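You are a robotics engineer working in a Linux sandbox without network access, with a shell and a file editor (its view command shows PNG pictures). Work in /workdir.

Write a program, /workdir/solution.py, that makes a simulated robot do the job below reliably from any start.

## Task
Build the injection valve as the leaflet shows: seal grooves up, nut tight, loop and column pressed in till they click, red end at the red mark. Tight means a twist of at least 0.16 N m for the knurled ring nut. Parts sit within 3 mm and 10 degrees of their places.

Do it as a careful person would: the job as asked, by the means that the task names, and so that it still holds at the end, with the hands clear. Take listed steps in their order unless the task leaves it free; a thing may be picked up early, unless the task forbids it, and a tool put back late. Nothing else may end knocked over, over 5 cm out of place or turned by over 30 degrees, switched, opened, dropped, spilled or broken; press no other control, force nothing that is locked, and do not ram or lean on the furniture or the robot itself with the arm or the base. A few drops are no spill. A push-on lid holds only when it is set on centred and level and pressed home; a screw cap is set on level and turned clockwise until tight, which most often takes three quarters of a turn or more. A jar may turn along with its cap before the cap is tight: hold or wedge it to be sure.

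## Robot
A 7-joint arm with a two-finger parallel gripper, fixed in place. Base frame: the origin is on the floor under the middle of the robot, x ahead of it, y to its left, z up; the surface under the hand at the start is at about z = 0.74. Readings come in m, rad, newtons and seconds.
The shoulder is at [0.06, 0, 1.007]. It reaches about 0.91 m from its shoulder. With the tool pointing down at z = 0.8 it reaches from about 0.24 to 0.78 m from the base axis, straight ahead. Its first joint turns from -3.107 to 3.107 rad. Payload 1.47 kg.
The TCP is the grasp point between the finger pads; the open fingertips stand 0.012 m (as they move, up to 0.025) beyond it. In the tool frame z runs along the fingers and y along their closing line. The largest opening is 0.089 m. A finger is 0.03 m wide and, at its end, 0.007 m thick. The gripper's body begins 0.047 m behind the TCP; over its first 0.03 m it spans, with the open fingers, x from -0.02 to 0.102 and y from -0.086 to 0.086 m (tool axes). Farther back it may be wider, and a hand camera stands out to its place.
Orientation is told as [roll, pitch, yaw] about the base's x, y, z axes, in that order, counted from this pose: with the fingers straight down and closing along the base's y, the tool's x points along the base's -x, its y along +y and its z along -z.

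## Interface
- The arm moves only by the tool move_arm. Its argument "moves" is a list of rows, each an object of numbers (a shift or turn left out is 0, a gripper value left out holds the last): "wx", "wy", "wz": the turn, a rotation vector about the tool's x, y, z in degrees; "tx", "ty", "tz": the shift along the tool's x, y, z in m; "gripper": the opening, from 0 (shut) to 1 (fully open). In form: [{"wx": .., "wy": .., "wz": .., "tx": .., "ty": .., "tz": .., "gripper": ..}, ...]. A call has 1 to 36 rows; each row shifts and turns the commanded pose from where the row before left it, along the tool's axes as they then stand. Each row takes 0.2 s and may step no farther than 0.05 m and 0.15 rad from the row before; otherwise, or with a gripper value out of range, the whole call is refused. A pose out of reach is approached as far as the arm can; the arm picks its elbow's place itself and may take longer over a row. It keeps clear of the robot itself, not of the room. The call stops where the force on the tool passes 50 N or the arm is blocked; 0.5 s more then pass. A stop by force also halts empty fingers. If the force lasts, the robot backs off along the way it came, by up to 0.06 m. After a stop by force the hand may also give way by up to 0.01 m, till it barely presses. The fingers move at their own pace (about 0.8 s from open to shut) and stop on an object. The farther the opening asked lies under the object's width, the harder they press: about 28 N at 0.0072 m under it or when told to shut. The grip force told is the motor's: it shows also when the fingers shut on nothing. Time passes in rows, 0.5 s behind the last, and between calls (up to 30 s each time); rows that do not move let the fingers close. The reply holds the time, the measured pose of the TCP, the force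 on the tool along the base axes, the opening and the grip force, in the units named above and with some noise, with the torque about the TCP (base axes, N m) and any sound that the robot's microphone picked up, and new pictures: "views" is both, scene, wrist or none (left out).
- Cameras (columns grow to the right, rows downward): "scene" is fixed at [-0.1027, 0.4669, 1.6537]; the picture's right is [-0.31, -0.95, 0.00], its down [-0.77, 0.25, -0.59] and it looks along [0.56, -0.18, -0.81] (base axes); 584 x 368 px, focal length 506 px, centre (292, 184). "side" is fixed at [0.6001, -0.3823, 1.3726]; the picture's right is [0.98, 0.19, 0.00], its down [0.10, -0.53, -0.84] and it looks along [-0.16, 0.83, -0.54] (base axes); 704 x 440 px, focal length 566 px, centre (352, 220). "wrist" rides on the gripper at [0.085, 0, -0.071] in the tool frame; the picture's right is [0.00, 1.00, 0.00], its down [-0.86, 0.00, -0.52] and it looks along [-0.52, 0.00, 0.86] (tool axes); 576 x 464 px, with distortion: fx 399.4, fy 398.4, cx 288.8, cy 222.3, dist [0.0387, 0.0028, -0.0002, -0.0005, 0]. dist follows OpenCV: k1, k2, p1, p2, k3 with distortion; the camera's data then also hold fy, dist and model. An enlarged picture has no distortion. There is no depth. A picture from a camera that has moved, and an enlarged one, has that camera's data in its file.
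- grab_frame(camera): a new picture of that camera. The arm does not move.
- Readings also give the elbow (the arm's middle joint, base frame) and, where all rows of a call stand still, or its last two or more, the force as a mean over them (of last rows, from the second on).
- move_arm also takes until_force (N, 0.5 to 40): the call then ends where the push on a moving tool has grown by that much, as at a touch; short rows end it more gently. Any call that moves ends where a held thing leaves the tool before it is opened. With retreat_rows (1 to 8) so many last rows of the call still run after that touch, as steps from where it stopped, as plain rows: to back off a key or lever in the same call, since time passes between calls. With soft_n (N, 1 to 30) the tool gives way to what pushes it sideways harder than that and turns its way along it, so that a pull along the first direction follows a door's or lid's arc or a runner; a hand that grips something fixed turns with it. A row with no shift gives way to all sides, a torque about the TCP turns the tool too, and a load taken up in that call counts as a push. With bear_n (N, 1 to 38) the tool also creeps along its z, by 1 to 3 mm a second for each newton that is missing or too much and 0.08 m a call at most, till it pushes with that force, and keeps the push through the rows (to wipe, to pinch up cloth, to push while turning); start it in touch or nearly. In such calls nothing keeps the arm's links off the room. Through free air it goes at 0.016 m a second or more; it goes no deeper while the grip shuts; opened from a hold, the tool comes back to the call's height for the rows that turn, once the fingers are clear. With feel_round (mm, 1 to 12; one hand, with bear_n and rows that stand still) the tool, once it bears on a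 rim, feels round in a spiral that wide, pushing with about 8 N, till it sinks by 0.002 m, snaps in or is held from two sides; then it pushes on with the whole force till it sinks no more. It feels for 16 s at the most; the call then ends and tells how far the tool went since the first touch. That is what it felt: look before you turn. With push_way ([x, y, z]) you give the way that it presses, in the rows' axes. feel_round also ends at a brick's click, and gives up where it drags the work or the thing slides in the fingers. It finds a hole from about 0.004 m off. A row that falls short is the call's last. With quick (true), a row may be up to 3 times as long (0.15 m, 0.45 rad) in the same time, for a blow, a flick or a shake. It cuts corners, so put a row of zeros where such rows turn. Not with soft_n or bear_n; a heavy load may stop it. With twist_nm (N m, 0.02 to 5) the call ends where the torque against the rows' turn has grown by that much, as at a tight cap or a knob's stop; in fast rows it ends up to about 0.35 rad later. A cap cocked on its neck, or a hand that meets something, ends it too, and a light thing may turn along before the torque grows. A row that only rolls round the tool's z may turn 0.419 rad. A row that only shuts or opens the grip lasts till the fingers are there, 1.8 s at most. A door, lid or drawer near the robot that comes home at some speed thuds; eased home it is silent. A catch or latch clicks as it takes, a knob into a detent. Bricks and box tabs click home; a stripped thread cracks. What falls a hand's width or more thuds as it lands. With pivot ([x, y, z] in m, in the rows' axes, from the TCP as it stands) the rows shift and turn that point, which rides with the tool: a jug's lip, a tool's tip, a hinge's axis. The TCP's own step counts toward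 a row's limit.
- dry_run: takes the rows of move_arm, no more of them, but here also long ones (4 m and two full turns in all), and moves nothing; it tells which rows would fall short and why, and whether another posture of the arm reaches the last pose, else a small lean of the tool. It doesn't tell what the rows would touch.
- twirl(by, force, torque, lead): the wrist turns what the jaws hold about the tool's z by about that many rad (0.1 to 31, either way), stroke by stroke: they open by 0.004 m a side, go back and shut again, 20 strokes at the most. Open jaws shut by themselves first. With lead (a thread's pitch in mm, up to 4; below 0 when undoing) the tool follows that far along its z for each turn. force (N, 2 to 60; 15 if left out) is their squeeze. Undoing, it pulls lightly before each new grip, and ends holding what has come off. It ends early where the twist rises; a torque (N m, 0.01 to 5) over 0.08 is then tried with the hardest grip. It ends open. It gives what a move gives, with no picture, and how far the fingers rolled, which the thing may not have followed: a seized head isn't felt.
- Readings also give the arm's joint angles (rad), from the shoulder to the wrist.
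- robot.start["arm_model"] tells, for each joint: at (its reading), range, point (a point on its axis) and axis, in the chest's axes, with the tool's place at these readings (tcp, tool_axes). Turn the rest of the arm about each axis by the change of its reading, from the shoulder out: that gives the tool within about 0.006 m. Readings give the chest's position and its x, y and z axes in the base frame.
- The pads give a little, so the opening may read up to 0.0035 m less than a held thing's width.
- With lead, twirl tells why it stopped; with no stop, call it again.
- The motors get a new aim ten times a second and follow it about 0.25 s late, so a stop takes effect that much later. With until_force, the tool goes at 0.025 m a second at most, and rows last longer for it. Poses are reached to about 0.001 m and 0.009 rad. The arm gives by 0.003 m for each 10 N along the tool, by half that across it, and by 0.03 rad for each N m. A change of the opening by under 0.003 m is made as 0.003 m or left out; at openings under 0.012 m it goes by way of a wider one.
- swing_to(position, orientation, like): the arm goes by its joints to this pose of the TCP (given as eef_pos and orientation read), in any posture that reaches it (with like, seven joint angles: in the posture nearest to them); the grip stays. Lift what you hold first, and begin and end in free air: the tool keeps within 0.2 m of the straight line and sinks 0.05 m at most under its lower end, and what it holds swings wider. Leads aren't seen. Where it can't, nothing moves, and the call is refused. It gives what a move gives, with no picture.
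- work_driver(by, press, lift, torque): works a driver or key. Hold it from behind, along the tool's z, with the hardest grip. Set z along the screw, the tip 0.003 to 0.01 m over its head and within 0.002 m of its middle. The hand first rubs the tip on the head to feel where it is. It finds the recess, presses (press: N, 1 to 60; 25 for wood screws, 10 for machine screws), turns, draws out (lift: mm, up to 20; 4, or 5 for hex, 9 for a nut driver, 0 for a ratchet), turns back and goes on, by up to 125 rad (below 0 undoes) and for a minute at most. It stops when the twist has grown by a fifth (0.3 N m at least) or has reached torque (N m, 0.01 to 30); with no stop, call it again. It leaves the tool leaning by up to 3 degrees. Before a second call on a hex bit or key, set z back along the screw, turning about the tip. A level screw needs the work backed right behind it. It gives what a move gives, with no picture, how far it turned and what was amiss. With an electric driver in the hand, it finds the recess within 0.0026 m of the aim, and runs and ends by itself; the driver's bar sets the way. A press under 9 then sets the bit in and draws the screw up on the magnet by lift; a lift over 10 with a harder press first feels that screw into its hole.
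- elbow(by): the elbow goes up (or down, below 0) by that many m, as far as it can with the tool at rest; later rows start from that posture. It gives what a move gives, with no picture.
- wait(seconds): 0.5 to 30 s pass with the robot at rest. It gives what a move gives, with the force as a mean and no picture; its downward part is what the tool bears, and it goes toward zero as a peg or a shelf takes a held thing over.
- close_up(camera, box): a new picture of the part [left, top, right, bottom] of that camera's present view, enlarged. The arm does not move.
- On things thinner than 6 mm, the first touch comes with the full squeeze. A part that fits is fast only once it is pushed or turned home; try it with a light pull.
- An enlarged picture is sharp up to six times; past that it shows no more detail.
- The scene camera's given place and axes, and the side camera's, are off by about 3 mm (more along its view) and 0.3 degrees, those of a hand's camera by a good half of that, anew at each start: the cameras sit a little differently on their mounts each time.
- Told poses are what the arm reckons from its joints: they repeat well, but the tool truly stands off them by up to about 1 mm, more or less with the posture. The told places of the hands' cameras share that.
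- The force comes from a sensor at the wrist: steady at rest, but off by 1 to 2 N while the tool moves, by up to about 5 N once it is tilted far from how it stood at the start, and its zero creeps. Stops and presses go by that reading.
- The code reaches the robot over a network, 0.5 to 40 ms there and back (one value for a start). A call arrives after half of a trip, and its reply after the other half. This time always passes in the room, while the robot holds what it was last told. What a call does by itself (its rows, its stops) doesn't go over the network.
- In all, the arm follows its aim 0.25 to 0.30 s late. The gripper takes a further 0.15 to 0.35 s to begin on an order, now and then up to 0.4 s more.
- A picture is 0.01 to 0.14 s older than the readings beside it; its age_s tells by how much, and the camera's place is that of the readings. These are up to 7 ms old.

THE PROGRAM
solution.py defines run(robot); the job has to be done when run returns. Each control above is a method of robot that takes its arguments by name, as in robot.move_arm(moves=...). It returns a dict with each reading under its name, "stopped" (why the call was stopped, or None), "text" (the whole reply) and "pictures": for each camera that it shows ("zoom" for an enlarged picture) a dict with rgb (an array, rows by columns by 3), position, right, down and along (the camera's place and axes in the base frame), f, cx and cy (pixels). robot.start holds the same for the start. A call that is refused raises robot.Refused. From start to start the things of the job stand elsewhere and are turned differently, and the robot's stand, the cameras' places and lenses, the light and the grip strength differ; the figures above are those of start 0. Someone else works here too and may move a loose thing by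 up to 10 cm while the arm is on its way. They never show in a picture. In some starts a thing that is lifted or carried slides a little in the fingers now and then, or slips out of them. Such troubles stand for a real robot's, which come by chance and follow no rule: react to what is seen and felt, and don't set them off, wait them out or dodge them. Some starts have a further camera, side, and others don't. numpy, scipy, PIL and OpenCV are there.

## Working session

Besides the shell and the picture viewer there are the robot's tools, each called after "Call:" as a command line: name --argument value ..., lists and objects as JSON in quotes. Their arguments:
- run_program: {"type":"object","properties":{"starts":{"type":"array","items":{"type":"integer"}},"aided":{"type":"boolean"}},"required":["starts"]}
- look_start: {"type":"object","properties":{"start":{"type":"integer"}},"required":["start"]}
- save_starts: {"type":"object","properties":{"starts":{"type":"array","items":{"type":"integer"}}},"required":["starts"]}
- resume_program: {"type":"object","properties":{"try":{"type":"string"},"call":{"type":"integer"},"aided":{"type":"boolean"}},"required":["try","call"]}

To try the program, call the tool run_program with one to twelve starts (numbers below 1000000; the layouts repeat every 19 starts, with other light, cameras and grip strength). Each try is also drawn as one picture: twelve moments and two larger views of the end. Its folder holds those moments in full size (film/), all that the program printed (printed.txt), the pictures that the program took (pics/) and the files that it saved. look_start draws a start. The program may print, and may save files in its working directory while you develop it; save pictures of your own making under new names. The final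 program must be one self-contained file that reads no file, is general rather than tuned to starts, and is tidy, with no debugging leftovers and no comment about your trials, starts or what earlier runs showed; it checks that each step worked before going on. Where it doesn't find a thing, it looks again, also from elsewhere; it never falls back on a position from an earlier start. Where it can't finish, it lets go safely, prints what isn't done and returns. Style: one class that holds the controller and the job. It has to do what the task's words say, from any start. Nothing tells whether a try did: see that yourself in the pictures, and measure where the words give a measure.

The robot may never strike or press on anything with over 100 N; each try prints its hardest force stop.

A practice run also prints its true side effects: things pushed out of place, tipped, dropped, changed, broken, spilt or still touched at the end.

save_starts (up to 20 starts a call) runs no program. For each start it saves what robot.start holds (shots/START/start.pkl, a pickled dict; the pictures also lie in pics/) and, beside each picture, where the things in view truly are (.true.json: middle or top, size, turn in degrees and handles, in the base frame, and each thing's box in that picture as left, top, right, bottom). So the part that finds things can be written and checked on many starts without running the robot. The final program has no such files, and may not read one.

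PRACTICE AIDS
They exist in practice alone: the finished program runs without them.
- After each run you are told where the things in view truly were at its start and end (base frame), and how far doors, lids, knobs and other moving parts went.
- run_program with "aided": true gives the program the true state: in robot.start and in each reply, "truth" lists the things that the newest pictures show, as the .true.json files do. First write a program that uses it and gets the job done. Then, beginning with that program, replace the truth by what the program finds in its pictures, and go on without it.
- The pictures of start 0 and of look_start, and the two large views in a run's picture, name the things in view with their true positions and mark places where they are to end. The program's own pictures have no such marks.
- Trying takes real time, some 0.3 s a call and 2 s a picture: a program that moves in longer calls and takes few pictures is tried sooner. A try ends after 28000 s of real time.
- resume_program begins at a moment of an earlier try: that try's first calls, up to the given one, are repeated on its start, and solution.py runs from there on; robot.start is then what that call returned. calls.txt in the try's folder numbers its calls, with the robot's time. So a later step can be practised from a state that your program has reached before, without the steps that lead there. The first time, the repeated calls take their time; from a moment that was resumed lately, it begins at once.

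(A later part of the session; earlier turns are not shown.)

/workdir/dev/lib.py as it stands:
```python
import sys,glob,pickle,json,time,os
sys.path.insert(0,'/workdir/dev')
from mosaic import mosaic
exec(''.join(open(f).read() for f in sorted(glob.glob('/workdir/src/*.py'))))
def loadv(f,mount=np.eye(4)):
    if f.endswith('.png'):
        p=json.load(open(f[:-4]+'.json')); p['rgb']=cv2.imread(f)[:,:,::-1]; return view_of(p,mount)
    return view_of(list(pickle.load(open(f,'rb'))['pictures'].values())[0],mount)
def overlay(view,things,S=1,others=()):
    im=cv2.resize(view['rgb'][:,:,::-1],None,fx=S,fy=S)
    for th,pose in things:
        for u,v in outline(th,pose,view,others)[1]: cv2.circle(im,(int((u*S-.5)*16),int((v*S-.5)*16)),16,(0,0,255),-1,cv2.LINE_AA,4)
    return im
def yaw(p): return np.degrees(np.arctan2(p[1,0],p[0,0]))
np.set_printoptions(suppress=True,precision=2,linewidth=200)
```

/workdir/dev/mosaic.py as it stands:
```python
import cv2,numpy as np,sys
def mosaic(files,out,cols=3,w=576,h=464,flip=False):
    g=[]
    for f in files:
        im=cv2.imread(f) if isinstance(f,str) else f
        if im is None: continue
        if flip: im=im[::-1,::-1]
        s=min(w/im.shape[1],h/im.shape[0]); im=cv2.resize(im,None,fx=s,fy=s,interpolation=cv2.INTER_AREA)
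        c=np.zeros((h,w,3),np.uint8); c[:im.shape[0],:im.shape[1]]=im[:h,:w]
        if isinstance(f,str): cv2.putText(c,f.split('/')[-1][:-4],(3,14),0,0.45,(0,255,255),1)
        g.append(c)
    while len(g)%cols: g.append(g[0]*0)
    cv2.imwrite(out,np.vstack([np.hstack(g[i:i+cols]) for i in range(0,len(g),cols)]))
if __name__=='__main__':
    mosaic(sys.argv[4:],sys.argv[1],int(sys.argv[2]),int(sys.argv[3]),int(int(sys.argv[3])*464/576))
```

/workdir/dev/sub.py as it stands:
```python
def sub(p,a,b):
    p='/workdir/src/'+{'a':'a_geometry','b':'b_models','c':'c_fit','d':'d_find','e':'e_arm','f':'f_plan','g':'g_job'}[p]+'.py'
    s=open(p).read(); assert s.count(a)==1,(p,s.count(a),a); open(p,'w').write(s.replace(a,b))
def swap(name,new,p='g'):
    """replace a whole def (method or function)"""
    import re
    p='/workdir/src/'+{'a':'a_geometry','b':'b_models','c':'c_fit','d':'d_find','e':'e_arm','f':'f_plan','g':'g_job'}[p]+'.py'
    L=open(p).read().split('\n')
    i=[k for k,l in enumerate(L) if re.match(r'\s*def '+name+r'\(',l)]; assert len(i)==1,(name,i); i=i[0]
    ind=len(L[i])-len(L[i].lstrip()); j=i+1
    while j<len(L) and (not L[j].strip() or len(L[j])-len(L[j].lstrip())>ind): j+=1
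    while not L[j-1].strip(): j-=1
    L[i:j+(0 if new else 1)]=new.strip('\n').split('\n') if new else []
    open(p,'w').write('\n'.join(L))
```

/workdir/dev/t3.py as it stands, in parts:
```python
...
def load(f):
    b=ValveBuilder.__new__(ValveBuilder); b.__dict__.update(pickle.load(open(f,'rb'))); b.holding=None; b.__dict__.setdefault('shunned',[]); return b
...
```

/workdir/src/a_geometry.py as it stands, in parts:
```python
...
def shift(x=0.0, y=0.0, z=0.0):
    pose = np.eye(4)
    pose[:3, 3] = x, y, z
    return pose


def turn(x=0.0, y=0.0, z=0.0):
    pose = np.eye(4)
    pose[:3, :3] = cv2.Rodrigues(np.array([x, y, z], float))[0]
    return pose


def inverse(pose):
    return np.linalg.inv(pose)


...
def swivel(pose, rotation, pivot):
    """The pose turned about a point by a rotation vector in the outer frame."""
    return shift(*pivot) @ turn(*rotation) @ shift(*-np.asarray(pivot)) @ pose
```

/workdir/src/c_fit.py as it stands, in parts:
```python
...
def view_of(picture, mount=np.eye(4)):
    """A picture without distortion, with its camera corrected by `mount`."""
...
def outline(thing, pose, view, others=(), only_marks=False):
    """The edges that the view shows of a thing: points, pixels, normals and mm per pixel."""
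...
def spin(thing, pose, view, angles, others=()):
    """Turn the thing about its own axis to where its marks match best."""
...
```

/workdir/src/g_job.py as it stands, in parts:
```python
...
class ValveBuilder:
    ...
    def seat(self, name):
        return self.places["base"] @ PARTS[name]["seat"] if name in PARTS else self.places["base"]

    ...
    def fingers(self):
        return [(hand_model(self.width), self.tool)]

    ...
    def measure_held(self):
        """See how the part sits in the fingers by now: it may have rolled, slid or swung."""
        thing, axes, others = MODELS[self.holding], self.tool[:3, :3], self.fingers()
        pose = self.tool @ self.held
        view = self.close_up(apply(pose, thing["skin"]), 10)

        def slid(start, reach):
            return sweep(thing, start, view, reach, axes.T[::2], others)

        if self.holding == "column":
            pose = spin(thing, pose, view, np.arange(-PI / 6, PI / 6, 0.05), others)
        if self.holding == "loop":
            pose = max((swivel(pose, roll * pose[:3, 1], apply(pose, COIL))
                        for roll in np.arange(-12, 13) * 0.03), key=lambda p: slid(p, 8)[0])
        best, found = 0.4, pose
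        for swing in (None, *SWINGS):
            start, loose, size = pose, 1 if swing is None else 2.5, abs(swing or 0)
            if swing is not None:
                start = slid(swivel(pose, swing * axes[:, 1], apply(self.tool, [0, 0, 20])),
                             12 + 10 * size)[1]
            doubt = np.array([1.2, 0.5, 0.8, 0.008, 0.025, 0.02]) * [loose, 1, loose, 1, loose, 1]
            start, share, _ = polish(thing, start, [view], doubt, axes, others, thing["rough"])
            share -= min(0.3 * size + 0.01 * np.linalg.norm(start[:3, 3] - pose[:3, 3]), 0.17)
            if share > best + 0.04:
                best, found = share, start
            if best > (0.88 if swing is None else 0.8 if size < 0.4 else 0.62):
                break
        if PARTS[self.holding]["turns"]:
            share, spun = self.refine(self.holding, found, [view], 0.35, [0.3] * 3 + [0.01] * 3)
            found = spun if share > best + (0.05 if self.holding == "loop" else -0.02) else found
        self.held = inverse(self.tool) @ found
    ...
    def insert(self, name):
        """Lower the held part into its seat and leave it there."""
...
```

```bash
cd /workdir && sed -n 35,248p src/c_fit.py
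```

```text
def cast(view, pixels, heights):
    """Where the rays through the pixels meet level planes."""
    rays = (pixels - view["centre"]) / view["f"] @ view["camera"][:3, :2].T + view["camera"][:3, 2]
    eye = view["camera"][:3, 3]
    return eye + rays * ((heights - eye[2]) / np.minimum(rays[..., 2], -1e-3))[..., None]


def in_picture(view, pixels, border=3):
    return ((pixels > border) & (pixels < view["size"] - border)).all(-1)


def hidden(points, eye, things):
    """Which of the points lie behind any of the (model, pose) things, seen from the eye."""
    rays = eye - points
    rays /= np.linalg.norm(rays, axis=1)[:, None]
    blocked = np.zeros(len(points), bool)
    for thing, pose in things:
        offset = apply(pose, thing["middle"]) - points
        ahead = (offset * rays).sum(1)
        half = np.sqrt(np.maximum(thing["radius"] ** 2 - (offset ** 2).sum(1) + ahead ** 2, 0))
        near = np.flatnonzero(~blocked & (half > 0) & (ahead + half > 0))
        if len(near):
            steps = np.maximum(ahead - half, 0)[near, None] + RAY_STEPS * max(
                1.0, thing["radius"] / 60)
            local = (apply(inverse(pose), points[near])[:, None].astype(np.float32)
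                     + ((rays[near] @ pose[:3, :3])[:, None] * steps[..., None]).astype(np.float32))
            blocked[near] = fills(thing, local, -0.1).any(1)
    return blocked


def outline(thing, pose, view, others=(), only_marks=False):
    """The edges that the view shows of a thing: points, pixels, normals and mm per pixel."""
    eye = view["camera"][:3, 3]
    edges = [thing["marks"]]
    if not only_marks:
        edges.append(thing["edges"])
        ex, ey, _ = apply(inverse(pose), eye)
        for x, y, radius, z0, z1 in thing["walls"]:
            facing = np.arctan2(ey - y, ex - x)
            aside = np.arccos(min(radius / max(np.hypot(ex - x, ey - y), 1e-6), 1))
            edges.append(posts([(x + radius * np.cos(a), y + radius * np.sin(a))
                                for a in (facing - aside, facing + aside)], z0, z1,
                               int(np.clip((z1 - z0) / 1.5, 3, 12))))
    edges = np.vstack(edges)
    points = apply(pose, edges[:, :3])
    pixels, scale = project(view, points)
    tangents = (project(view, points + 0.1 * edges[:, 3:] @ pose[:3, :3].T)[0] - pixels)
    length = np.linalg.norm(tangents, axis=1)
    seen = in_picture(view, pixels) & (length * scale > 0.025)
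    seen[seen] = ~hidden(points[seen], eye, [(thing, pose), *others])
    normals = tangents[seen][:, ::-1] * [-1, 1] / length[seen, None]
    return points[seen], pixels[seen], normals, scale[seen]


def edge_distances(view):
    """For each of several directions, every pixel's distance to an edge running that way."""
    if "distances" not in view:
        gx, gy = (cv2.Sobel(view["tone"], -1, *order, scale=1 / 8) for order in ((1, 0), (0, 1)))
        xx, xy, yy = ((a * b).sum(2) for a, b in ((gx, gx), (gx, gy), (gy, gy)))
        way = 0.5 * np.arctan2(2 * xy, xx - yy)
        strength = np.sqrt(0.5 * (xx + yy + np.hypot(xx - yy, 2 * xy)))
        view["floor"] = floor = max(0.006, 2.6 * float(np.median(strength)))
        dx, dy = ((strength * f(way) * 2e4).astype(np.int16) for f in (np.cos, np.sin))
        found = cv2.Canny(dx, dy, floor * 2e4, floor * 4e4, L2gradient=True) > 0
        view["distances"] = np.stack([cv2.distanceTransform(
            (~(found & (abs(wrap(way - k * PI / DIRECTIONS, PI)) < 0.36))).astype(np.uint8),
            cv2.DIST_L2, 3) for k in range(DIRECTIONS)])
    return view["distances"]


def edge_match(view, pixels, normals, blur):
    """From 0 to 1 for each pixel: how near it is to an edge that runs its way."""
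    way = np.round(np.arctan2(normals[..., 1], normals[..., 0]) * DIRECTIONS / PI).astype(int)
    at = np.clip(pixels.astype(np.int32), 0, view["size"] - 1)
    distance = edge_distances(view)[way % DIRECTIONS, at[..., 1], at[..., 0]]
    return 1 / (1 + (distance / blur) ** 2)


def sweep(thing, pose, view, reach, axes=np.eye(3)[:2], others=(), blur=0.45):
    """Slide the thing along two axes to where its edges match best: (score, pose)."""
    points, pixels, normals, scale = outline(thing, pose, view, others)
    if len(points) < 15:
        return 0.0, pose
    pick = slice(None, None, 1 + len(points) // 200)
    points, pixels, normals, scale = points[pick], pixels[pick], normals[pick], scale[pick]
    rates = np.stack([project(view, points + axis)[0] - pixels for axis in axes])
    best, pitch = np.zeros(2), max(1.5 * blur, reach / 16)
    for span, step in ((reach, pitch), (pitch, pitch / 3)):
        ticks = np.arange(-round(span / step), round(span / step) + 1) * step
        moves = best + np.stack(np.meshgrid(ticks, ticks), -1).reshape(-1, 2)
        scores = edge_match(view, pixels + np.tensordot(moves, rates, 1), normals,
                            np.maximum(max(0.7 * step, blur) / scale, 1.0)).mean(1)
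        best = moves[scores.argmax()]
    return scores.max(), shift(*best @ axes) @ pose


def tumble(thing, pose, view, others):
    """Tip the thing this way and that for as long as its edges match better."""
    for step, blur in ((0.16, 1.0), (0.08, 0.6), (0.04, 0.4)):
        score, pose = sweep(thing, pose, view, 4, others=others, blur=blur)
        for _ in range(4):
            middle = apply(pose, thing["middle"])
            best = max((sweep(thing, swivel(pose, s * step * axis, middle), view, 3,
                              others=others, blur=blur)
                        for axis in pose[:3, :3].T for s in BOTH), key=first)
            if best[0] <= score:
                break
            score, pose = best
    return score, pose


def spin(thing, pose, view, angles, others=()):
    """Turn the thing about its own axis to where its marks match best."""
    def score(angle):
        _, pixels, normals, scale = outline(thing, pose @ turn(z=angle), view, others, True)
        return (edge_match(view, pixels, normals, np.maximum(0.4 / scale, 1)) - 0.3).sum()

    return pose @ turn(z=max(angles, key=score))


def edge_offsets(view, pixels, normals, scale, reach):
    """Along each normal: the offsets (mm) and strengths of the picture's clearest edges."""
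    edge_distances(view)
    steps = np.arange(-(int(reach / np.median(scale)) + 4), int(reach / np.median(scale)) + 5.0)
    across = pixels[:, None] + steps[:, None] * normals[:, None] - 0.5
    tangents = (normals[:, ::-1] * [1, -1])[:, None]
    profile = sum(cv2.remap(view["tone"], (across + k * tangents).astype(np.float32), None,
                            cv2.INTER_LINEAR, borderMode=cv2.BORDER_REPLICATE)
                  for k in (-1.5, 0, 1.5)) / 3
    slope = np.linalg.norm(profile[:, 2:] - profile[:, :-2], axis=2) / 2
    before, here, after = slope[:, :-2], slope[:, 1:-1], slope[:, 2:]
    peaks = np.where((here >= before) & (here > after) & (here > view["floor"]), here, 0)
    offsets = steps[2:-2] + 0.5 * (before - after) / np.minimum(before - 2 * here + after, -1e-9)
    order = np.argsort(-peaks, axis=1)[:, :5]
    peaks = np.take_along_axis(peaks, order, 1)
    offsets = np.take_along_axis(offsets, order, 1) * scale[:, None]
    return np.where(peaks > 0, offsets, 99.0), np.minimum(peaks / (3 * view["floor"]), 1)


def polish(thing, pose, views, doubt, axes=np.eye(3), others=(), rough=0.0):
    """Refine a pose that is nearly right, from many small trial offsets.

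    `doubt` tells how far it may be off: three shifts along and three turns about the columns
    of `axes`.  Gives the pose, the share of its edges that were found, and those edges.
    """
    doubt = np.maximum(np.asarray(doubt, float), 1e-6)
    moved, share, matches = np.zeros(6), 0.0, []
    random = np.random.default_rng(0)
    for reach, starts in ((2.2, 40), (1.2, 24), (0.6, 1)):
        pivot = apply(pose, thing["middle"])
        sights = [outline(thing, pose, view, others) for view in views]
        sights = [(view, *sight) for view, sight in zip(views, sights) if len(sight[0])]
        if sum(len(sight[1]) for sight in sights) < 15:
            return pose, 0.0, []
        rates, offsets, strengths = [], [], []
        for view, points, pixels, normals, scale in sights:
            motions = [*axes.T, *(np.cross(axis, points - pivot) / 30 for axis in axes.T)]
            rates.append(np.stack([((project(view, points + 0.1 * m)[0] - pixels) * normals).sum(1)
                                   * scale * 10 for m in motions], 1) * [1, 1, 1, 30, 30, 30])
            found = edge_offsets(view, pixels, normals, scale, reach + rough)
            offsets.append(found[0])
            strengths.append(found[1])
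        rates = np.vstack(rates) * doubt
        offsets, strengths = np.vstack(offsets), np.vstack(strengths)
        fine = np.maximum(0.08 + rough, 0.45 * np.concatenate([sight[4] for sight in sights]))
        # Trial offsets are drawn so that they move the outline about equally in all ways.
        spread = np.linalg.inv(rates.T @ rates / len(rates) / (reach / 7) ** 2 + np.eye(6))
        trials = random.standard_normal((starts, 6)) @ np.linalg.cholesky(spread).T
        trials[0] = 0
        for width in (3, 3, 2, 2, 1.5, 1, 1, 1):
            errors = offsets - (trials @ rates.T)[..., None]
            fits = strengths / (1 + (errors / (width * fine[:, None])) ** 2)
            nearest = fits.argmax(2)[..., None]
            errors, fits = (np.take_along_axis(a, nearest, 2)[..., 0] for a in (errors, fits))
            weights = fits ** 2 / (width * fine) ** 2 / 4
            normal = (rates.T * weights[:, None]) @ rates + np.eye(6)
            pull = (weights * errors) @ rates - trials - moved
            trials = trials + np.linalg.solve(normal, pull[..., None])[..., 0]
        best = (fits.sum(1) / 4 - ((trials + moved) ** 2).sum(1)).argmax()
        moved += trials[best]
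        step = trials[best] * doubt
        good = abs(errors[best]) < 2 * fine
        share, matches, at = good.mean(), [], 0
        for view, points, pixels, normals, scale in sights:
            rows = slice(at, at + len(points))
            at += len(points)
            hit = np.take_along_axis(offsets[rows], nearest[best, rows], 1) / scale[:, None]
            keep = good[rows]
            matches.append((view, apply(inverse(pose), points[keep]),
                            (pixels + hit * normals)[keep], normals[keep]))
        pose = shift(*axes @ step[:3]) @ swivel(pose, axes @ step[3:], pivot)
    return pose, share, matches


def calibrate(pose, sights):
    """The hand camera's mounting error and a fixed thing's pose, from its edges as matched
    from several stations.  Each station may be a little off as well."""
    def unpack(x):
        return shift(*x[:3]) @ turn(*x[3:6]), shift(*x[6:9]) @ pose @ turn(z=x[9])

    def errors(x):
        mount, thing = unpack(x)
        out = [x[:3] / 2.0, x[3:6] / 0.004, [(thing[2, 3] - TABLE) / 0.5]]
        for slack, matches in zip(x[10:].reshape(-1, 6), sights):
            out += [slack[:3] / 0.25, slack[3:] / 0.0006]
            for view, points, pixels, normals in matches:
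                camera = view["told"] @ mount @ shift(*slack[:3]) @ turn(*slack[3:])
                seen, scale = project(dict(view, camera=camera), apply(thing, points))
                out.append(((seen - pixels) * normals).sum(1) * scale / 0.3)
        return np.concatenate(out)

    return unpack(least_squares(errors, np.zeros(10 + 6 * len(sights)), x_scale="jac").x)
```

```bash
cd /workdir && cat > dev/t_held.py <<'EOF'
from t3 import *
b=load('runs/049_start1142/state_401.pkl')
start=pickle.load(open('shots/1142/start.pkl','rb'))
b.first_view=view_of(start['pictures']['wrist'])
v=loadv('runs/048_start1142/pics/247_zoom.png',b.mount)
b.tool=v['told']@inverse(b.first_view['told'])@b.arm['tool']
b.reading=dict(b.reading,width=0.0149)
b.holding='column'
b.close_up=lambda *a:v
_p=polish
def polish(thing,pose,views,doubt,axes=np.eye(3),others=(),rough=0.0):
    o=_p(thing,pose,views,doubt,axes,others,rough)
    print(f"{o[1]:.2f} n{sum(len(m[1]) for m in o[2])} vis{len(outline(thing,o[0],views[0],others)[1])}",np.round(o[0][:3,3],1),round(np.degrees(np.arccos(abs(o[0][2,2])))),end=' | ')
    return o
import lib; lib.polish=polish
for roll in (0,0.2,-0.2):
    goal=shift(z=27)@b.seat('column')@turn(z=roll)
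    b.held=inverse(b.tool)@goal
    print('held',b.held[:3,3])
    b.measure_held()
    print('\n=>',b.held[:3,3],np.degrees(np.arccos(abs((b.tool@b.held)[2,2]))))
    cv2.imwrite(f'/tmp/h{roll}.png',overlay(v,[(MODELS['column'],b.tool@b.held)],1,b.fingers()))
EOF
cd dev && sed -i 's#^b=load#os.chdir("/workdir")\nb=load#' t_held.py && python3 t_held.py
```

```text
held [-39.16   0.49  20.51]
0.34 n38 vis111 [369.1 458.4 823.8] 90 | 0.29 n32 vis111 [367.3 459.6 821.4] 88 | 0.33 n39 vis120 [367.1 459.6 814.3] 83 | 0.24 n26 vis108 [367.4 459.2 822.9] 86 | 0.35 n41 vis117 [368.3 458.5 816.3] 78 | 0.28 n28 vis100 [367.6 459.7 825.6] 80 | 0.33 n38 vis116 [377.  449.7 821.4] 71 | 0.22 n21 vis94 [362.1 464.9 822.8] 70 | 0.41 n44 vis105 [378.4 448.8 825.4] 63 | 0.19 n17 vis90 [361.8 465.2 824.7] 63 | 0.22 n8 vis37 [378.6 448.2 823. ] 55 | 0.33 n28 vis89 [373.2 453.8 833.6] 56 | 0.37 n10 vis27 [384.9 441.9 818.2] 47 | 0.15 n12 vis79 [361.8 464.8 828.7] 48 | 0.29 n7 vis24 [374.4 452.3 785.2] 40 | 0.20 n16 vis78 [363.6 462.9 832.2] 40 | 0.39 n7 vis18 [378.7 448.1 785.6] 33 | 0.31 n23 vis75 [376.6 450.3 843.4] 32 | 0.21 n7 vis33 [372.8 453.7 790.7] 26 | 0.46 n28 vis62 [395.  431.4 875.2] 23 | 0.17 n19 vis111 [379.7 447.1 810.6] 17 | 0.53 n42 vis80 [402.5 424.5 870.1] 16 | 0.24 n29 vis116 [378.2 448.8 813.5] 12 | 0.54 n39 vis74 [401.9 425.1 876.2] 10 | 0.26 n33 vis125 [378.3 448.9 815.3] 3 | 0.44 n32 vis72 [401.  425.7 872.5] 4 | 0.21 n27 vis127 [379.1 447.9 816.9] 4 | 0.48 n38 vis79 [401.7 425.1 869.3] 4 | 0.20 n25 vis124 [381.5 445.5 820. ] 12 | 0.48 n42 vis87 [402.8 424.1 866.4] 12 | 
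=> [-39.16   0.49  20.51] 89.99999996149826
held [-39.16   0.49  20.51]
0.34 n38 vis111 [369.1 458.4 823.8] 90 | 0.29 n32 vis111 [367.3 459.6 821.4] 88 | 0.33 n39 vis120 [367.1 459.6 814.3] 83 | 0.24 n26 vis108 [367.4 459.2 822.9] 86 | 0.35 n41 vis117 [368.3 458.5 816.3] 78 | 0.28 n28 vis100 [367.6 459.7 825.6] 80 | 0.33 n38 vis116 [377.  449.7 821.4] 71 | 0.22 n21 vis94 [362.1 464.9 822.8] 70 | 0.41 n44 vis105 [378.4 448.8 825.4] 63 | 0.19 n17 vis90 [361.8 465.2 824.7] 63 | 0.22 n8 vis37 [378.6 448.2 823. ] 55 | 0.33 n28 vis89 [373.2 453.8 833.6] 56 | 0.37 n10 vis27 [384.9 441.9 818.2] 47 | 0.15 n12 vis79 [361.8 464.8 828.7] 48 | 0.29 n7 vis24 [374.4 452.3 785.2] 40 | 0.20 n16 vis78 [363.6 462.9 832.2] 40 | 0.39 n7 vis18 [378.7 448.1 785.6] 33 | 0.31 n23 vis75 [376.6 450.3 843.4] 32 | 0.21 n7 vis33 [372.8 453.7 790.7] 26 | 0.46 n28 vis62 [395.  431.4 875.2] 23 | 0.17 n19 vis111 [379.7 447.1 810.6] 17 | 0.53 n42 vis80 [402.5 424.5 870.1] 16 | 0.24 n29 vis116 [378.2 448.8 813.5] 12 | 0.54 n39 vis74 [401.9 425.1 876.2] 10 | 0.26 n33 vis125 [378.3 448.9 815.3] 3 | 0.44 n32 vis72 [401.  425.7 872.5] 4 | 0.21 n27 vis127 [379.1 447.9 816.9] 4 | 0.48 n38 vis79 [401.7 425.1 869.3] 4 | 0.20 n25 vis124 [381.5 445.5 820. ] 12 | 0.48 n42 vis87 [402.8 424.1 866.4] 12 | 
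=> [-39.16   0.49  20.51] 89.99999996149826
held [-39.16   0.49  20.51]
0.34 n38 vis111 [369.1 458.4 823.8] 90 | 0.29 n32 vis111 [367.3 459.6 821.4] 88 | 0.33 n39 vis120 [367.1 459.6 814.3] 83 | 0.24 n26 vis108 [367.4 459.2 822.9] 86 | 0.35 n41 vis117 [368.3 458.5 816.3] 78 | 0.28 n28 vis100 [367.6 459.7 825.6] 80 | 0.33 n38 vis116 [377.  449.7 821.4] 71 | 0.22 n21 vis94 [362.1 464.9 822.8] 70 | 0.41 n44 vis105 [378.4 448.8 825.4] 63 | 0.19 n17 vis90 [361.8 465.2 824.7] 63 | 0.22 n8 vis37 [378.6 448.2 823. ] 55 | 0.33 n28 vis89 [373.2 453.8 833.6] 56 | 0.37 n10 vis27 [384.9 441.9 818.2] 47 | 0.15 n12 vis79 [361.8 464.8 828.7] 48 | 0.29 n7 vis24 [374.4 452.3 785.2] 40 | 0.20 n16 vis78 [363.6 462.9 832.2] 40 | 0.39 n7 vis18 [378.7 448.1 785.6] 33 | 0.31 n23 vis75 [376.6 450.3 843.4] 32 | 0.21 n7 vis33 [372.8 453.7 790.7] 26 | 0.46 n28 vis62 [395.  431.4 875.2] 23 | 0.17 n19 vis111 [379.7 447.1 810.6] 17 | 0.53 n42 vis80 [402.5 424.5 870.1] 16 | 0.24 n29 vis116 [378.2 448.8 813.5] 12 | 0.54 n39 vis74 [401.9 425.1 876.2] 10 | 0.26 n33 vis125 [378.3 448.9 815.3] 3 | 0.44 n32 vis72 [401.  425.7 872.5] 4 | 0.21 n27 vis127 [379.1 447.9 816.9] 4 | 0.48 n38 vis79 [401.7 425.1 869.3] 4 | 0.20 n25 vis124 [381.5 445.5 820. ] 12 | 0.48 n42 vis87 [402.8 424.1 866.4] 12 | 
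=> [-39.16   0.49  20.51] 89.99999996149826
```

View /tmp/h0.png

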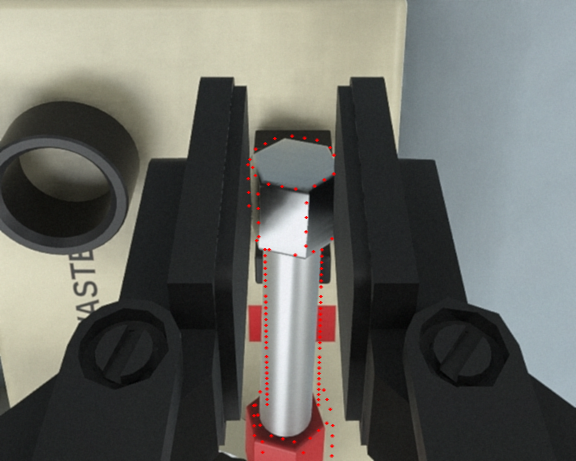

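```bash
cd /workdir && grep -n "def column_model" -A22 src/b_models.py; grep -n "column" src/b_models.py src/d_find.py; sed -n 1,110p src/b_models.py
```

```text
src/b_models.py:172:    column=model(
src/d_find.py:14:    column=[("red", (0, 0, -29), 100, 480)],
src/d_find.py:159:    """The pose, turned end for end if the seal's grooves, the nut's bore or the column's red
src/d_find.py:169:    if name == "column":
# ---------------------------------------------------------------- the things
# An edge is a row of point and tangent.  A shape is a cylinder along y (z, radius, y0, y1),
# an upright cylinder (x, y, radius, z0, z1) or a box (x0, x1, y0, y1, z0, z1).

def circle(radius, z, x=0.0, y=0.0, count=48, start=0.0, span=2 * PI):
    a = start + (np.arange(count) + 0.5) * span / count
    return np.c_[x + radius * np.cos(a), y + radius * np.sin(a), z + 0 * a,
                 -np.sin(a), np.cos(a), 0 * a]


def line(a, b, count=5):
    a, b = np.array(a, float), np.array(b, float)
    along = (np.arange(count)[:, None] + 0.8) / (count + 0.6)
    return np.c_[a + along * (b - a), np.tile((b - a) / np.linalg.norm(b - a), (count, 1))]


def polygon(corners, z, count=5):
    return np.vstack([line((*corners[i - 1], z), (*corners[i], z), count)
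                      for i in range(len(corners))])


def rectangle(x0, x1, y0, y1, z, count=5):
    return polygon([(x0, y0), (x1, y0), (x1, y1), (x0, y1)], z, count)


def posts(corners, z0, z1, count=5):
    return np.vstack([line((*c, z0), (*c, z1), count) for c in corners])


def within(shapes, points, grow=0.0):
    x, y, z = points[..., 0], points[..., 1], points[..., 2]
    inside = np.zeros(x.shape, bool)
    for s in shapes:
        level = (z > s[-2] - grow) & (z < s[-1] + grow)
        if len(s) == 4:
            inside |= within([(0, *s)], points[..., [0, 2, 1]], grow)
        elif len(s) == 5:
            inside |= level & ((x - s[0]) ** 2 + (y - s[1]) ** 2 < (s[2] + grow) ** 2)
        else:
            inside |= (level & (x > s[0] - grow) & (x < s[1] + grow)
                       & (y > s[2] - grow) & (y < s[3] + grow))
    return inside


def fills(thing, points, grow=0.0):
    """Which of the points lie in the thing's matter."""
    return within(thing["solid"], points, grow) & ~within(thing["cut"], points, -grow)


def skin(shapes, pitch=2.5):
    """Points all over the surface of the shapes."""
    def spaced(a, b):
        return np.linspace(a, b, int(np.ceil((b - a) / pitch)) + 1)

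    points = []
    for s in shapes:
        if len(s) == 4:
            points.append(skin([(0, *s)], pitch)[:, [0, 2, 1]])
        elif len(s) == 5:
            rings = [(s[2], z) for z in spaced(s[3], s[4])]
            rings += [(r, z) for r in spaced(0, s[2])[:-1] for z in s[3:]]
            points += [circle(r, z, s[0], s[1], int(2 * PI * r / pitch) + 2)[:, :3]
                       for r, z in rings]
        else:
            for face in range(3):
                axes = [s[2 * i:2 * i + 2] if i == face else spaced(*s[2 * i:2 * i + 2])
                        for i in range(3)]
                points.append(np.stack(np.meshgrid(*axes), -1).reshape(-1, 3))
    return np.vstack(points)


def model(solid, edges=(), marks=(), walls=(), cut=(), rough=0.0):
    """`marks` are the edges that tell how the thing is turned about its own z;
    `walls` are the cylinders whose outlines are seen; `rough` is how ragged its edges are."""
    edges, marks = (np.vstack([np.zeros((0, 6)), *e]) for e in (edges, marks))
    points = skin(solid)
    low, high = points.min(0), points.max(0)
    return dict(solid=solid, cut=cut, walls=walls, marks=marks, skin=points,
                edges=edges[~within(cut, edges[:, :3], -0.15)], middle=(low + high) / 2,
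                radius=np.linalg.norm(points - (low + high) / 2, axis=1).max(), rough=rough)


BOTH = (1, -1)
NOTCHES = [(-2.03, 2.03, 17.1, 30, -1, 40), (-2.03, 2.03, -30, -17.1, -1, 40)]
HEXAGON = [(8.08 * np.cos(a), 8.08 * np.sin(a)) for a in (np.arange(6) + 0.5) * PI / 3]


def notch_edges(top):
    edges = []
    for s in BOTH:
        corners = [(-2.03, s * 21.4), (-2.03, s * 17.1), (2.03, s * 17.1), (2.03, s * 21.4)]
        edges += [line((*a, z), (*b, z), 4) for a, b in zip(corners, corners[1:]) for z in (0, top)]
        edges.append(posts(corners[::3], 0, top))
    return edges


def base_model():
    """The valve's base, from the foot of the valve body's axis; x runs towards the clips."""
    dowels = [(0, s * 19, 1.5, 72.5, 103.4) for s in BOTH]
    edges = [circle(21.15, 72.45), circle(22, 72.2), circle(8.8, 72.45, count=24),
             circle(8.3, 77.6, count=24), circle(7.53, 77.6, count=24),
             circle(6.55, 76.6, count=24), circle(15.45, 45, 100, 24, 32),
             circle(15.45, 58.2, 100, 24, 32), circle(11.55, 57, 100, 24, 32),
             rectangle(45.2, 57.3, -36.8, -15.2, 45, 8)]
    edges += [circle(1.5, 103.4, 0, s * 19, 8) for s in BOTH]
    solid = [(-39, 139, -49, 49, 0, 44.9), (0, 0, 22, 45, 72.2), (0, 0, 8.8, 72, 77.2),
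             (100, 24, 15.45, 45, 58.2), (-58, 158, -12, 12, 0, 6)] + dowels
    for x in (80.1, 104.1):
        x0, x1 = x - 3.87, x + 3.87
        edges += [rectangle(x0, x1, -34.3, -17.7, 45, 4),
```

```bash
cd /workdir && python3 - <<'EOF'
import re,glob,collections
import numpy as np
d=collections.defaultdict(list)
for f in glob.glob('runs/04[4-9]*/log.txt'):
    L=open(f).read().split('\n'); buf=[]
    for l in L:
        m=re.match(r'   o\d+ (\w+) ([\d.]+) n(\d+)',l)
        if m: buf.append((m[1],float(m[2]),int(m[3])))
        elif l.startswith('['):
            if ' measure_held ' in l and buf:
                b=buf[0]
                if b[1]>0: d[b[0]].append((b[1],b[2]/b[1],len(buf)))
            buf=[]
for k,v in d.items():
    v=np.array(v); print(k,len(v),'share',np.percentile(v[:,0],[0,5,25,50]).round(2),'vis',np.percentile(v[:,1],[0,5,50]).round(),'fits',np.percentile(v[:,2],[50,90]))
EOF
grep -n "def wheel" -A12 src/*.py; sed -n 165,212p src/b_models.py
```

```text
bearing 18 share [0.89 0.9  0.93 0.94] vis [173. 173. 178.] fits [1. 1.]
rotor 24 share [0.19 0.21 0.78 0.86] vis [115. 119. 180.] fits [ 3.  24.7]
seal 17 share [0.89 0.91 0.92 0.94] vis [119. 121. 125.] fits [2. 2.]
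ring 17 share [0.9  0.91 0.92 0.94] vis [180. 185. 202.] fits [2. 2.]
stator 17 share [0.8  0.83 0.87 0.9 ] vis [185. 189. 204.] fits [2. 3.]
nut 21 share [0.65 0.83 0.92 0.96] vis [102. 102. 224.] fits [1. 2.]
loop 20 share [0.64 0.66 0.76 0.84] vis [109. 117. 202.] fits [ 3. 10.]
column 24 share [0.38 0.4  0.56 0.63] vis [100. 108. 116.] fits [ 9. 30.]
vial 16 share [0.7  0.71 0.74 0.78] vis [166. 167. 208.] fits [9. 9.]
src/d_find.py:58:def wheel(thing, pose, view, pivot, angles, blur):
src/d_find.py-59-    """Turn the thing about the upright through a pivot to where its edges match best."""
src/d_find.py-60-    points, _, normals, scale = outline(thing, pose, view)
src/d_find.py-61-    if len(points) < 15:
src/d_find.py-62-        return pose
src/d_find.py-63-    pixels = np.stack([project(view, apply(swivel(np.eye(4), a * UP, pivot), points))[0]
src/d_find.py-64-                       for a in angles])
src/d_find.py-65-    turned = (normals @ [1, 1j]) * np.exp(-1j * np.asarray(angles))[:, None]
src/d_find.py-66-    scores = edge_match(view, pixels, np.stack([turned.real, turned.imag], -1), blur / scale)
src/d_find.py-67-    scores = (scores * in_picture(view, pixels)).sum(1)
src/d_find.py-68-    return swivel(pose, angles[scores.argmax()] * UP, pivot)
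src/d_find.py-69-
src/d_find.py-70-
        NOTCHES + [(s * 10, 0, 2.8, 14, 23) for s in BOTH]),
    nut=model(
        [(0, 0, 27.6, 0, 50)],
        [circle(27.6, 49.9, count=97), circle(27.6, 0, count=97), circle(17.2, 49.9, count=67),
         circle(22.5, 0, count=67)],
        walls=[(0, 0, 27.8, 0, 50)], cut=[(0, 0, 17.2, -1, 60), (0, 0, 22.5, -1, 45)], rough=0.2),
    loop=loop_model(),
    column=model(
        [(0, 0, 5, -30, 30), (0, 0, 7.5, 22.35, 35.65), (0, 0, 7.5, -35.65, -22.35)],
        marks=[polygon(HEXAGON, s * z, 3) for s in BOTH for z in (22.35, 35.65)]
        + [posts(HEXAGON, s * 22.35, s * 35.65, 4) for s in BOTH],
        walls=[(0, 0, 5, z, z + 15) for z in (-22.5, -7.5, 7.5)]),
    vial=model(
        [(0, 0, 11, 0, 33), (0, 0, 8.5, 33, 47), (0, 0, 7.5, 33, 48)],
        [circle(11, 1), circle(11, 33), circle(8.5, 36.1), circle(8.5, 47, count=32),
         circle(7.5, 48, count=32), circle(3.9, 48, count=24)],
        walls=[(0, 0, 11, 1, 17), (0, 0, 11, 17, 33), (0, 0, 8.5, 36, 47)]),
)

FULL_OPENING = 88.9


def fingertip(opening):
    """How far the fingertips stand beyond the TCP; they swing on 55 mm links."""
    return np.sqrt(55.0 ** 2 - (opening / 2 - 9) ** 2) - 30.0


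def hand_boxes(opening, shut_to=None):
    """The hand in the tool frame, with the room its fingers sweep in closing."""
    inner = (opening if shut_to is None else shut_to) / 2
    half, tip = opening / 2, max(fingertip(opening), fingertip(2 * inner))
    back = fingertip(opening)
    boxes = [(-26, 33, -54, 54, -80, -47), (-42, 42, -58, 58, -290, -78),
             (-61, -30, -21, 21, -124, -79), (67, 113, -24, 24, -104, -61),
             (30, 80, -10, 10, -133, -85)]
    for width, y0, y1, z0, z1 in ((15.8, inner, half + 7.3, back - 10, tip),
                                  (15.8, inner, half + 14, back - 42, tip - 9),
                                  (14, inner + 2, half + 24, -60, tip - 40),
                                  (7, inner + 10, half + 37, -70, tip - 54),
                                  (7, inner + 10, half + 50, -85, tip - 61)):
        boxes += [(-width, width, y0, y1, z0, z1), (-width, width, -y1, -y0, z0, z1)]
    return boxes


def hand_model(opening):
    return dict(solid=hand_boxes(opening)[5:], cut=(), middle=np.zeros(3), radius=120)
```

```bash
cd /workdir && cp -r src /tmp/src_bak14 && python3 - <<'EOF'
import sys; sys.path.insert(0,'/workdir/dev')
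from sub import *
sub('g','''            pose = spin(thing, pose, view, np.arange(-PI / 6, PI / 6, 0.05), others)
        if self.holding == "loop":''','''            pose = spin(thing, pose, view, np.arange(-PI / 6, PI / 6, 0.05), others)
            pose = max((swivel(pose, skew * axes[:, 2], self.tool[:3, 3])
                        for skew in np.arange(-5, 6) * 0.011), key=lambda p: slid(p, 2)[0])
        if self.holding == "loop":''')
sub('g','''            start, share, _ = polish(thing, start, [view], doubt, axes, others, thing["rough"])
            share -= min(''','''            start, share, edges = polish(thing, start, [view], doubt, axes, others, thing["rough"])
            share *= min(1, sum(len(match[1]) for match in edges) / 50)
            share -= min(''')
EOF
cd dev && sed -i 's/for roll in (0,0.2,-0.2)/for roll in (0,)/' t_held.py && python3 t_held.py
```

```text
held [-39.16   0.49  20.51]
0.75 n82 vis109 [369.4 458.3 824.4] 90 | 0.73 n80 vis108 [370.  457.7 825.5] 90 | 0.63 n68 vis108 [368.8 459.1 825.5] 86 | 0.60 n65 vis108 [368.1 459.5 822.9] 87 | 0.51 n55 vis107 [368.4 459.6 827.1] 80 | 0.57 n55 vis97 [368.7 459.2 827.4] 79 | 0.27 n31 vis116 [373.6 454.2 813.8] 70 | 0.38 n36 vis93 [365.6 462.6 825.5] 71 | 0.31 n36 vis115 [374.1 454.3 805.7] 62 | 
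=> [-39.53  -0.26  19.79] 89.58508291530765
```

View /tmp/h0.png

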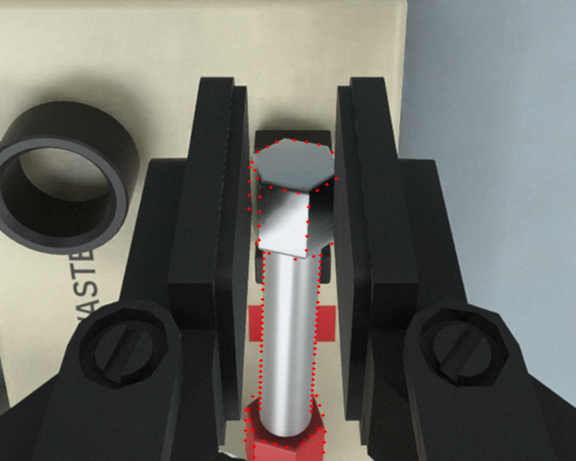

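```bash
cd /workdir && python3 - <<'EOF'
import re,glob
for f in sorted(glob.glob('runs/04[0-9]*/log.txt')):
    L=open(f).read().split('\n'); buf=[]
    for l in L:
        m=re.match(r'   o(\d+) (\w+) ([\d.]+) n(\d+)',l)
        if m: buf.append((m[2],float(m[3]),int(m[4]),m[1]))
        elif l.startswith('['):
            if ' measure_held ' in l and buf and buf[0][0]!='column' and buf[0][1]<0.6:
                print(f[5:-8],buf[0],max(buf,key=lambda b:b[1]),len(buf),l[:130])
            buf=[]
EOF
```

```text
040_start17 ('vial', 0.48, 67, '198') ('vial', 0.73, 102, '199') 9 [853] measure_held held [ 5.2  0.1 36.8] y88.6 t49.0 ERR[-2.3 -1.8 -0.6] true y68.0 t11
040_start18 ('stator', 0.43, 88, '581') ('stator', 0.86, 178, '583') 3 [618] measure_held held [-0.8  0.4 35.6] y-56.7 t0.4 ERR[ 0.7 -0.9  0.5] true y-94.0 t0
043_start32 ('rotor', 0.19, 27, '51') ('rotor', 0.32, 58, '60') 31 [310 cpu1] measure_held held [-22.8  -0.3  43.7] y179.8 t42.1 ERR[-0.4  1.2 -0.4] true y-138.0 t2
043_start32 ('rotor', 0.47, 89, '168') ('rotor', 0.92, 171, '170') 3 [386] measure_held held [-1.9  0.3 50.9] y-75.6 t1.2 ERR[-0.  -1.2 -0.9] true y-45.0 t2
047_start65 ('rotor', 0.19, 29, '36') ('rotor', 0.39, 61, '37') 31 [133] measure_held held [-0.5 -0.  51.8] y105.1 t0.4 ERR[-0.9 -0.6  3.6] true y93.0 t7
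047_start65 ('rotor', 0.2, 30, '68') ('rotor', 0.35, 63, '72') 31 [155 cpu1] measure_held held [-0.5 -0.  51.8] y105.1 t0.4 ERR[-1.2 -1.2  3.6] true y92.0 t4
049_start1140 ('rotor', 0.25, 45, '46') ('rotor', 0.85, 154, '48') 3 [130] measure_held held [-0.1  0.7 54.4] y-77.5 t0.5 ERR[ 0.7  0.  -0.2] true y-43.0 t0
```

```bash
cd /workdir && python3 dev/mosaic.py /tmp/m.png 3 500 runs/047_start65/o036_rotor.jpg runs/047_start65/o037_rotor.jpg runs/043_start32/o051_rotor.jpg runs/043_start32/o060_rotor.jpg runs/049_start1140/o046_rotor.jpg runs/049_start1140/o048_rotor.jpg; grep -v "^   o" runs/047_start65/log.txt | sed -n '/^\[12[0-9]/,/^\[19/p' | cut -c1-190 | head -40
```

```text
[128]  F[ 0.1  0.  -0.5] T[-0.02, 0.02, 0.0] w28.7 part [194.6  30.7  10.5] y-72.4 t0.1 :: 
[133]  F[0.3 0.  0. ] T[-0.03, 0.05, 0.0] w25.7 part [ 0.1  0.2 96.9] y-0.3 t0.1 :: 
[133] measure_held held [-0.5 -0.  51.8] y105.1 t0.4 ERR[-0.9 -0.6  3.6] true y93.0 t7
[133] drift_of base [0.12 0.03] yaw-0.0
[135]  F[-0.4 -0.1 -0.3] T[0.0, 0.02, 0.0] w25.7 part [ 0.   0.8 79.8] y0.1 t0.1 :: 
[139]  F[0.  0.2 0.4] T[0.01, 0.01, -0.02] w25.1 part [-0.1  0.3 70.1] y0.1 t0.1 :: stopped in row 17: FORCE
[144]  F[ 0.  -0.6  2.5] T[0.04, 0.05, -0.03] w25.1 part [ 0.4  0.8 67.5] y0.1 t0.1 :: 
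[146]  F[ 0.3 -0.3 -0.2] T[0.03, 0.01, -0.04] w25.1 part [ 0.4  0.6 66.2] y0.1 t0.1 :: stopped in row 6: FORCE
[150]  F[ 0.4 -2.2  3.2] T[0.0, -0.01, -0.03] w24.8 part [ 0.8  0.5 64.7] y-0.1 t0.2 :: 
[152]  F[ 0.5 -0.8  0.4] T[0.05, -0.03, -0.03] w24.8 part [ 0.9  0.4 63.9] y-0.1 t0.1 :: stopped in row 6: FORCE
[154]  F[-0.1  0.1 -0.3] T[-0.03, 0.0, -0.01] w24.8 part [-0.9 -0.6 97.5] y0.0 t0.2 :: 
[155]  F[ 0.2  0.2 -0.2] T[-0.04, 0.04, -0.01] w24.8 part [-0.3 -0.1 96.9] y0.0 t0.1 :: 
[155 cpu1] measure_held held [-0.5 -0.  51.8] y105.1 t0.4 ERR[-1.2 -1.2  3.6] true y92.0 t4
[155] drift_of base [ 0.01 -0.1 ] yaw-0.0
[158]  F[-0.2 -0.1 -0.4] T[-0.01, -0.02, 0.0] w24.8 part [ 0.3  0.5 80.6] y-0.1 t0.3 :: 
install rotor: it slipped out of the fingers
[161 cpu4] attempt === ('rotor',) False
[162]  F[ 0.  -0.5 -0.7] T[0.05, 0.03, -0.01] w20.5 tool [558.7 205.5 918. ] y15.1 t0.5 :: stopped in row 4: the held thing left the tool
[173] pin_down rotor 0.86 ERR[-1.3  0.7  0.1] true y90.0 t0
[173 cpu5] search rotor [558.7 205.7 799.6] y-89.7 t0.0 up1.0 ERR[-1.3  0.7  0.1] true y90.0 t0
[173] inspect rotor [0.63 0.46 0.01] ERR[-1.4  0.9 -0.2] true y90.0 t0
[173 cpu6] attempt === ('rotor',) True
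[173 cpu2] choose_grip seal direct tilt 0>0 open 39 held [-0.   0.  28.7] y-60.0 t0.0
[188]  F[0.1 0.  0.2] T[-0.01, 0.01, -0.01] w28.7 part [-111.4   43.1    9.7] y104.2 t0.0 :: 
install seal: it slipped out of the fingers
[191 cpu2] attempt === ('seal',) False
```

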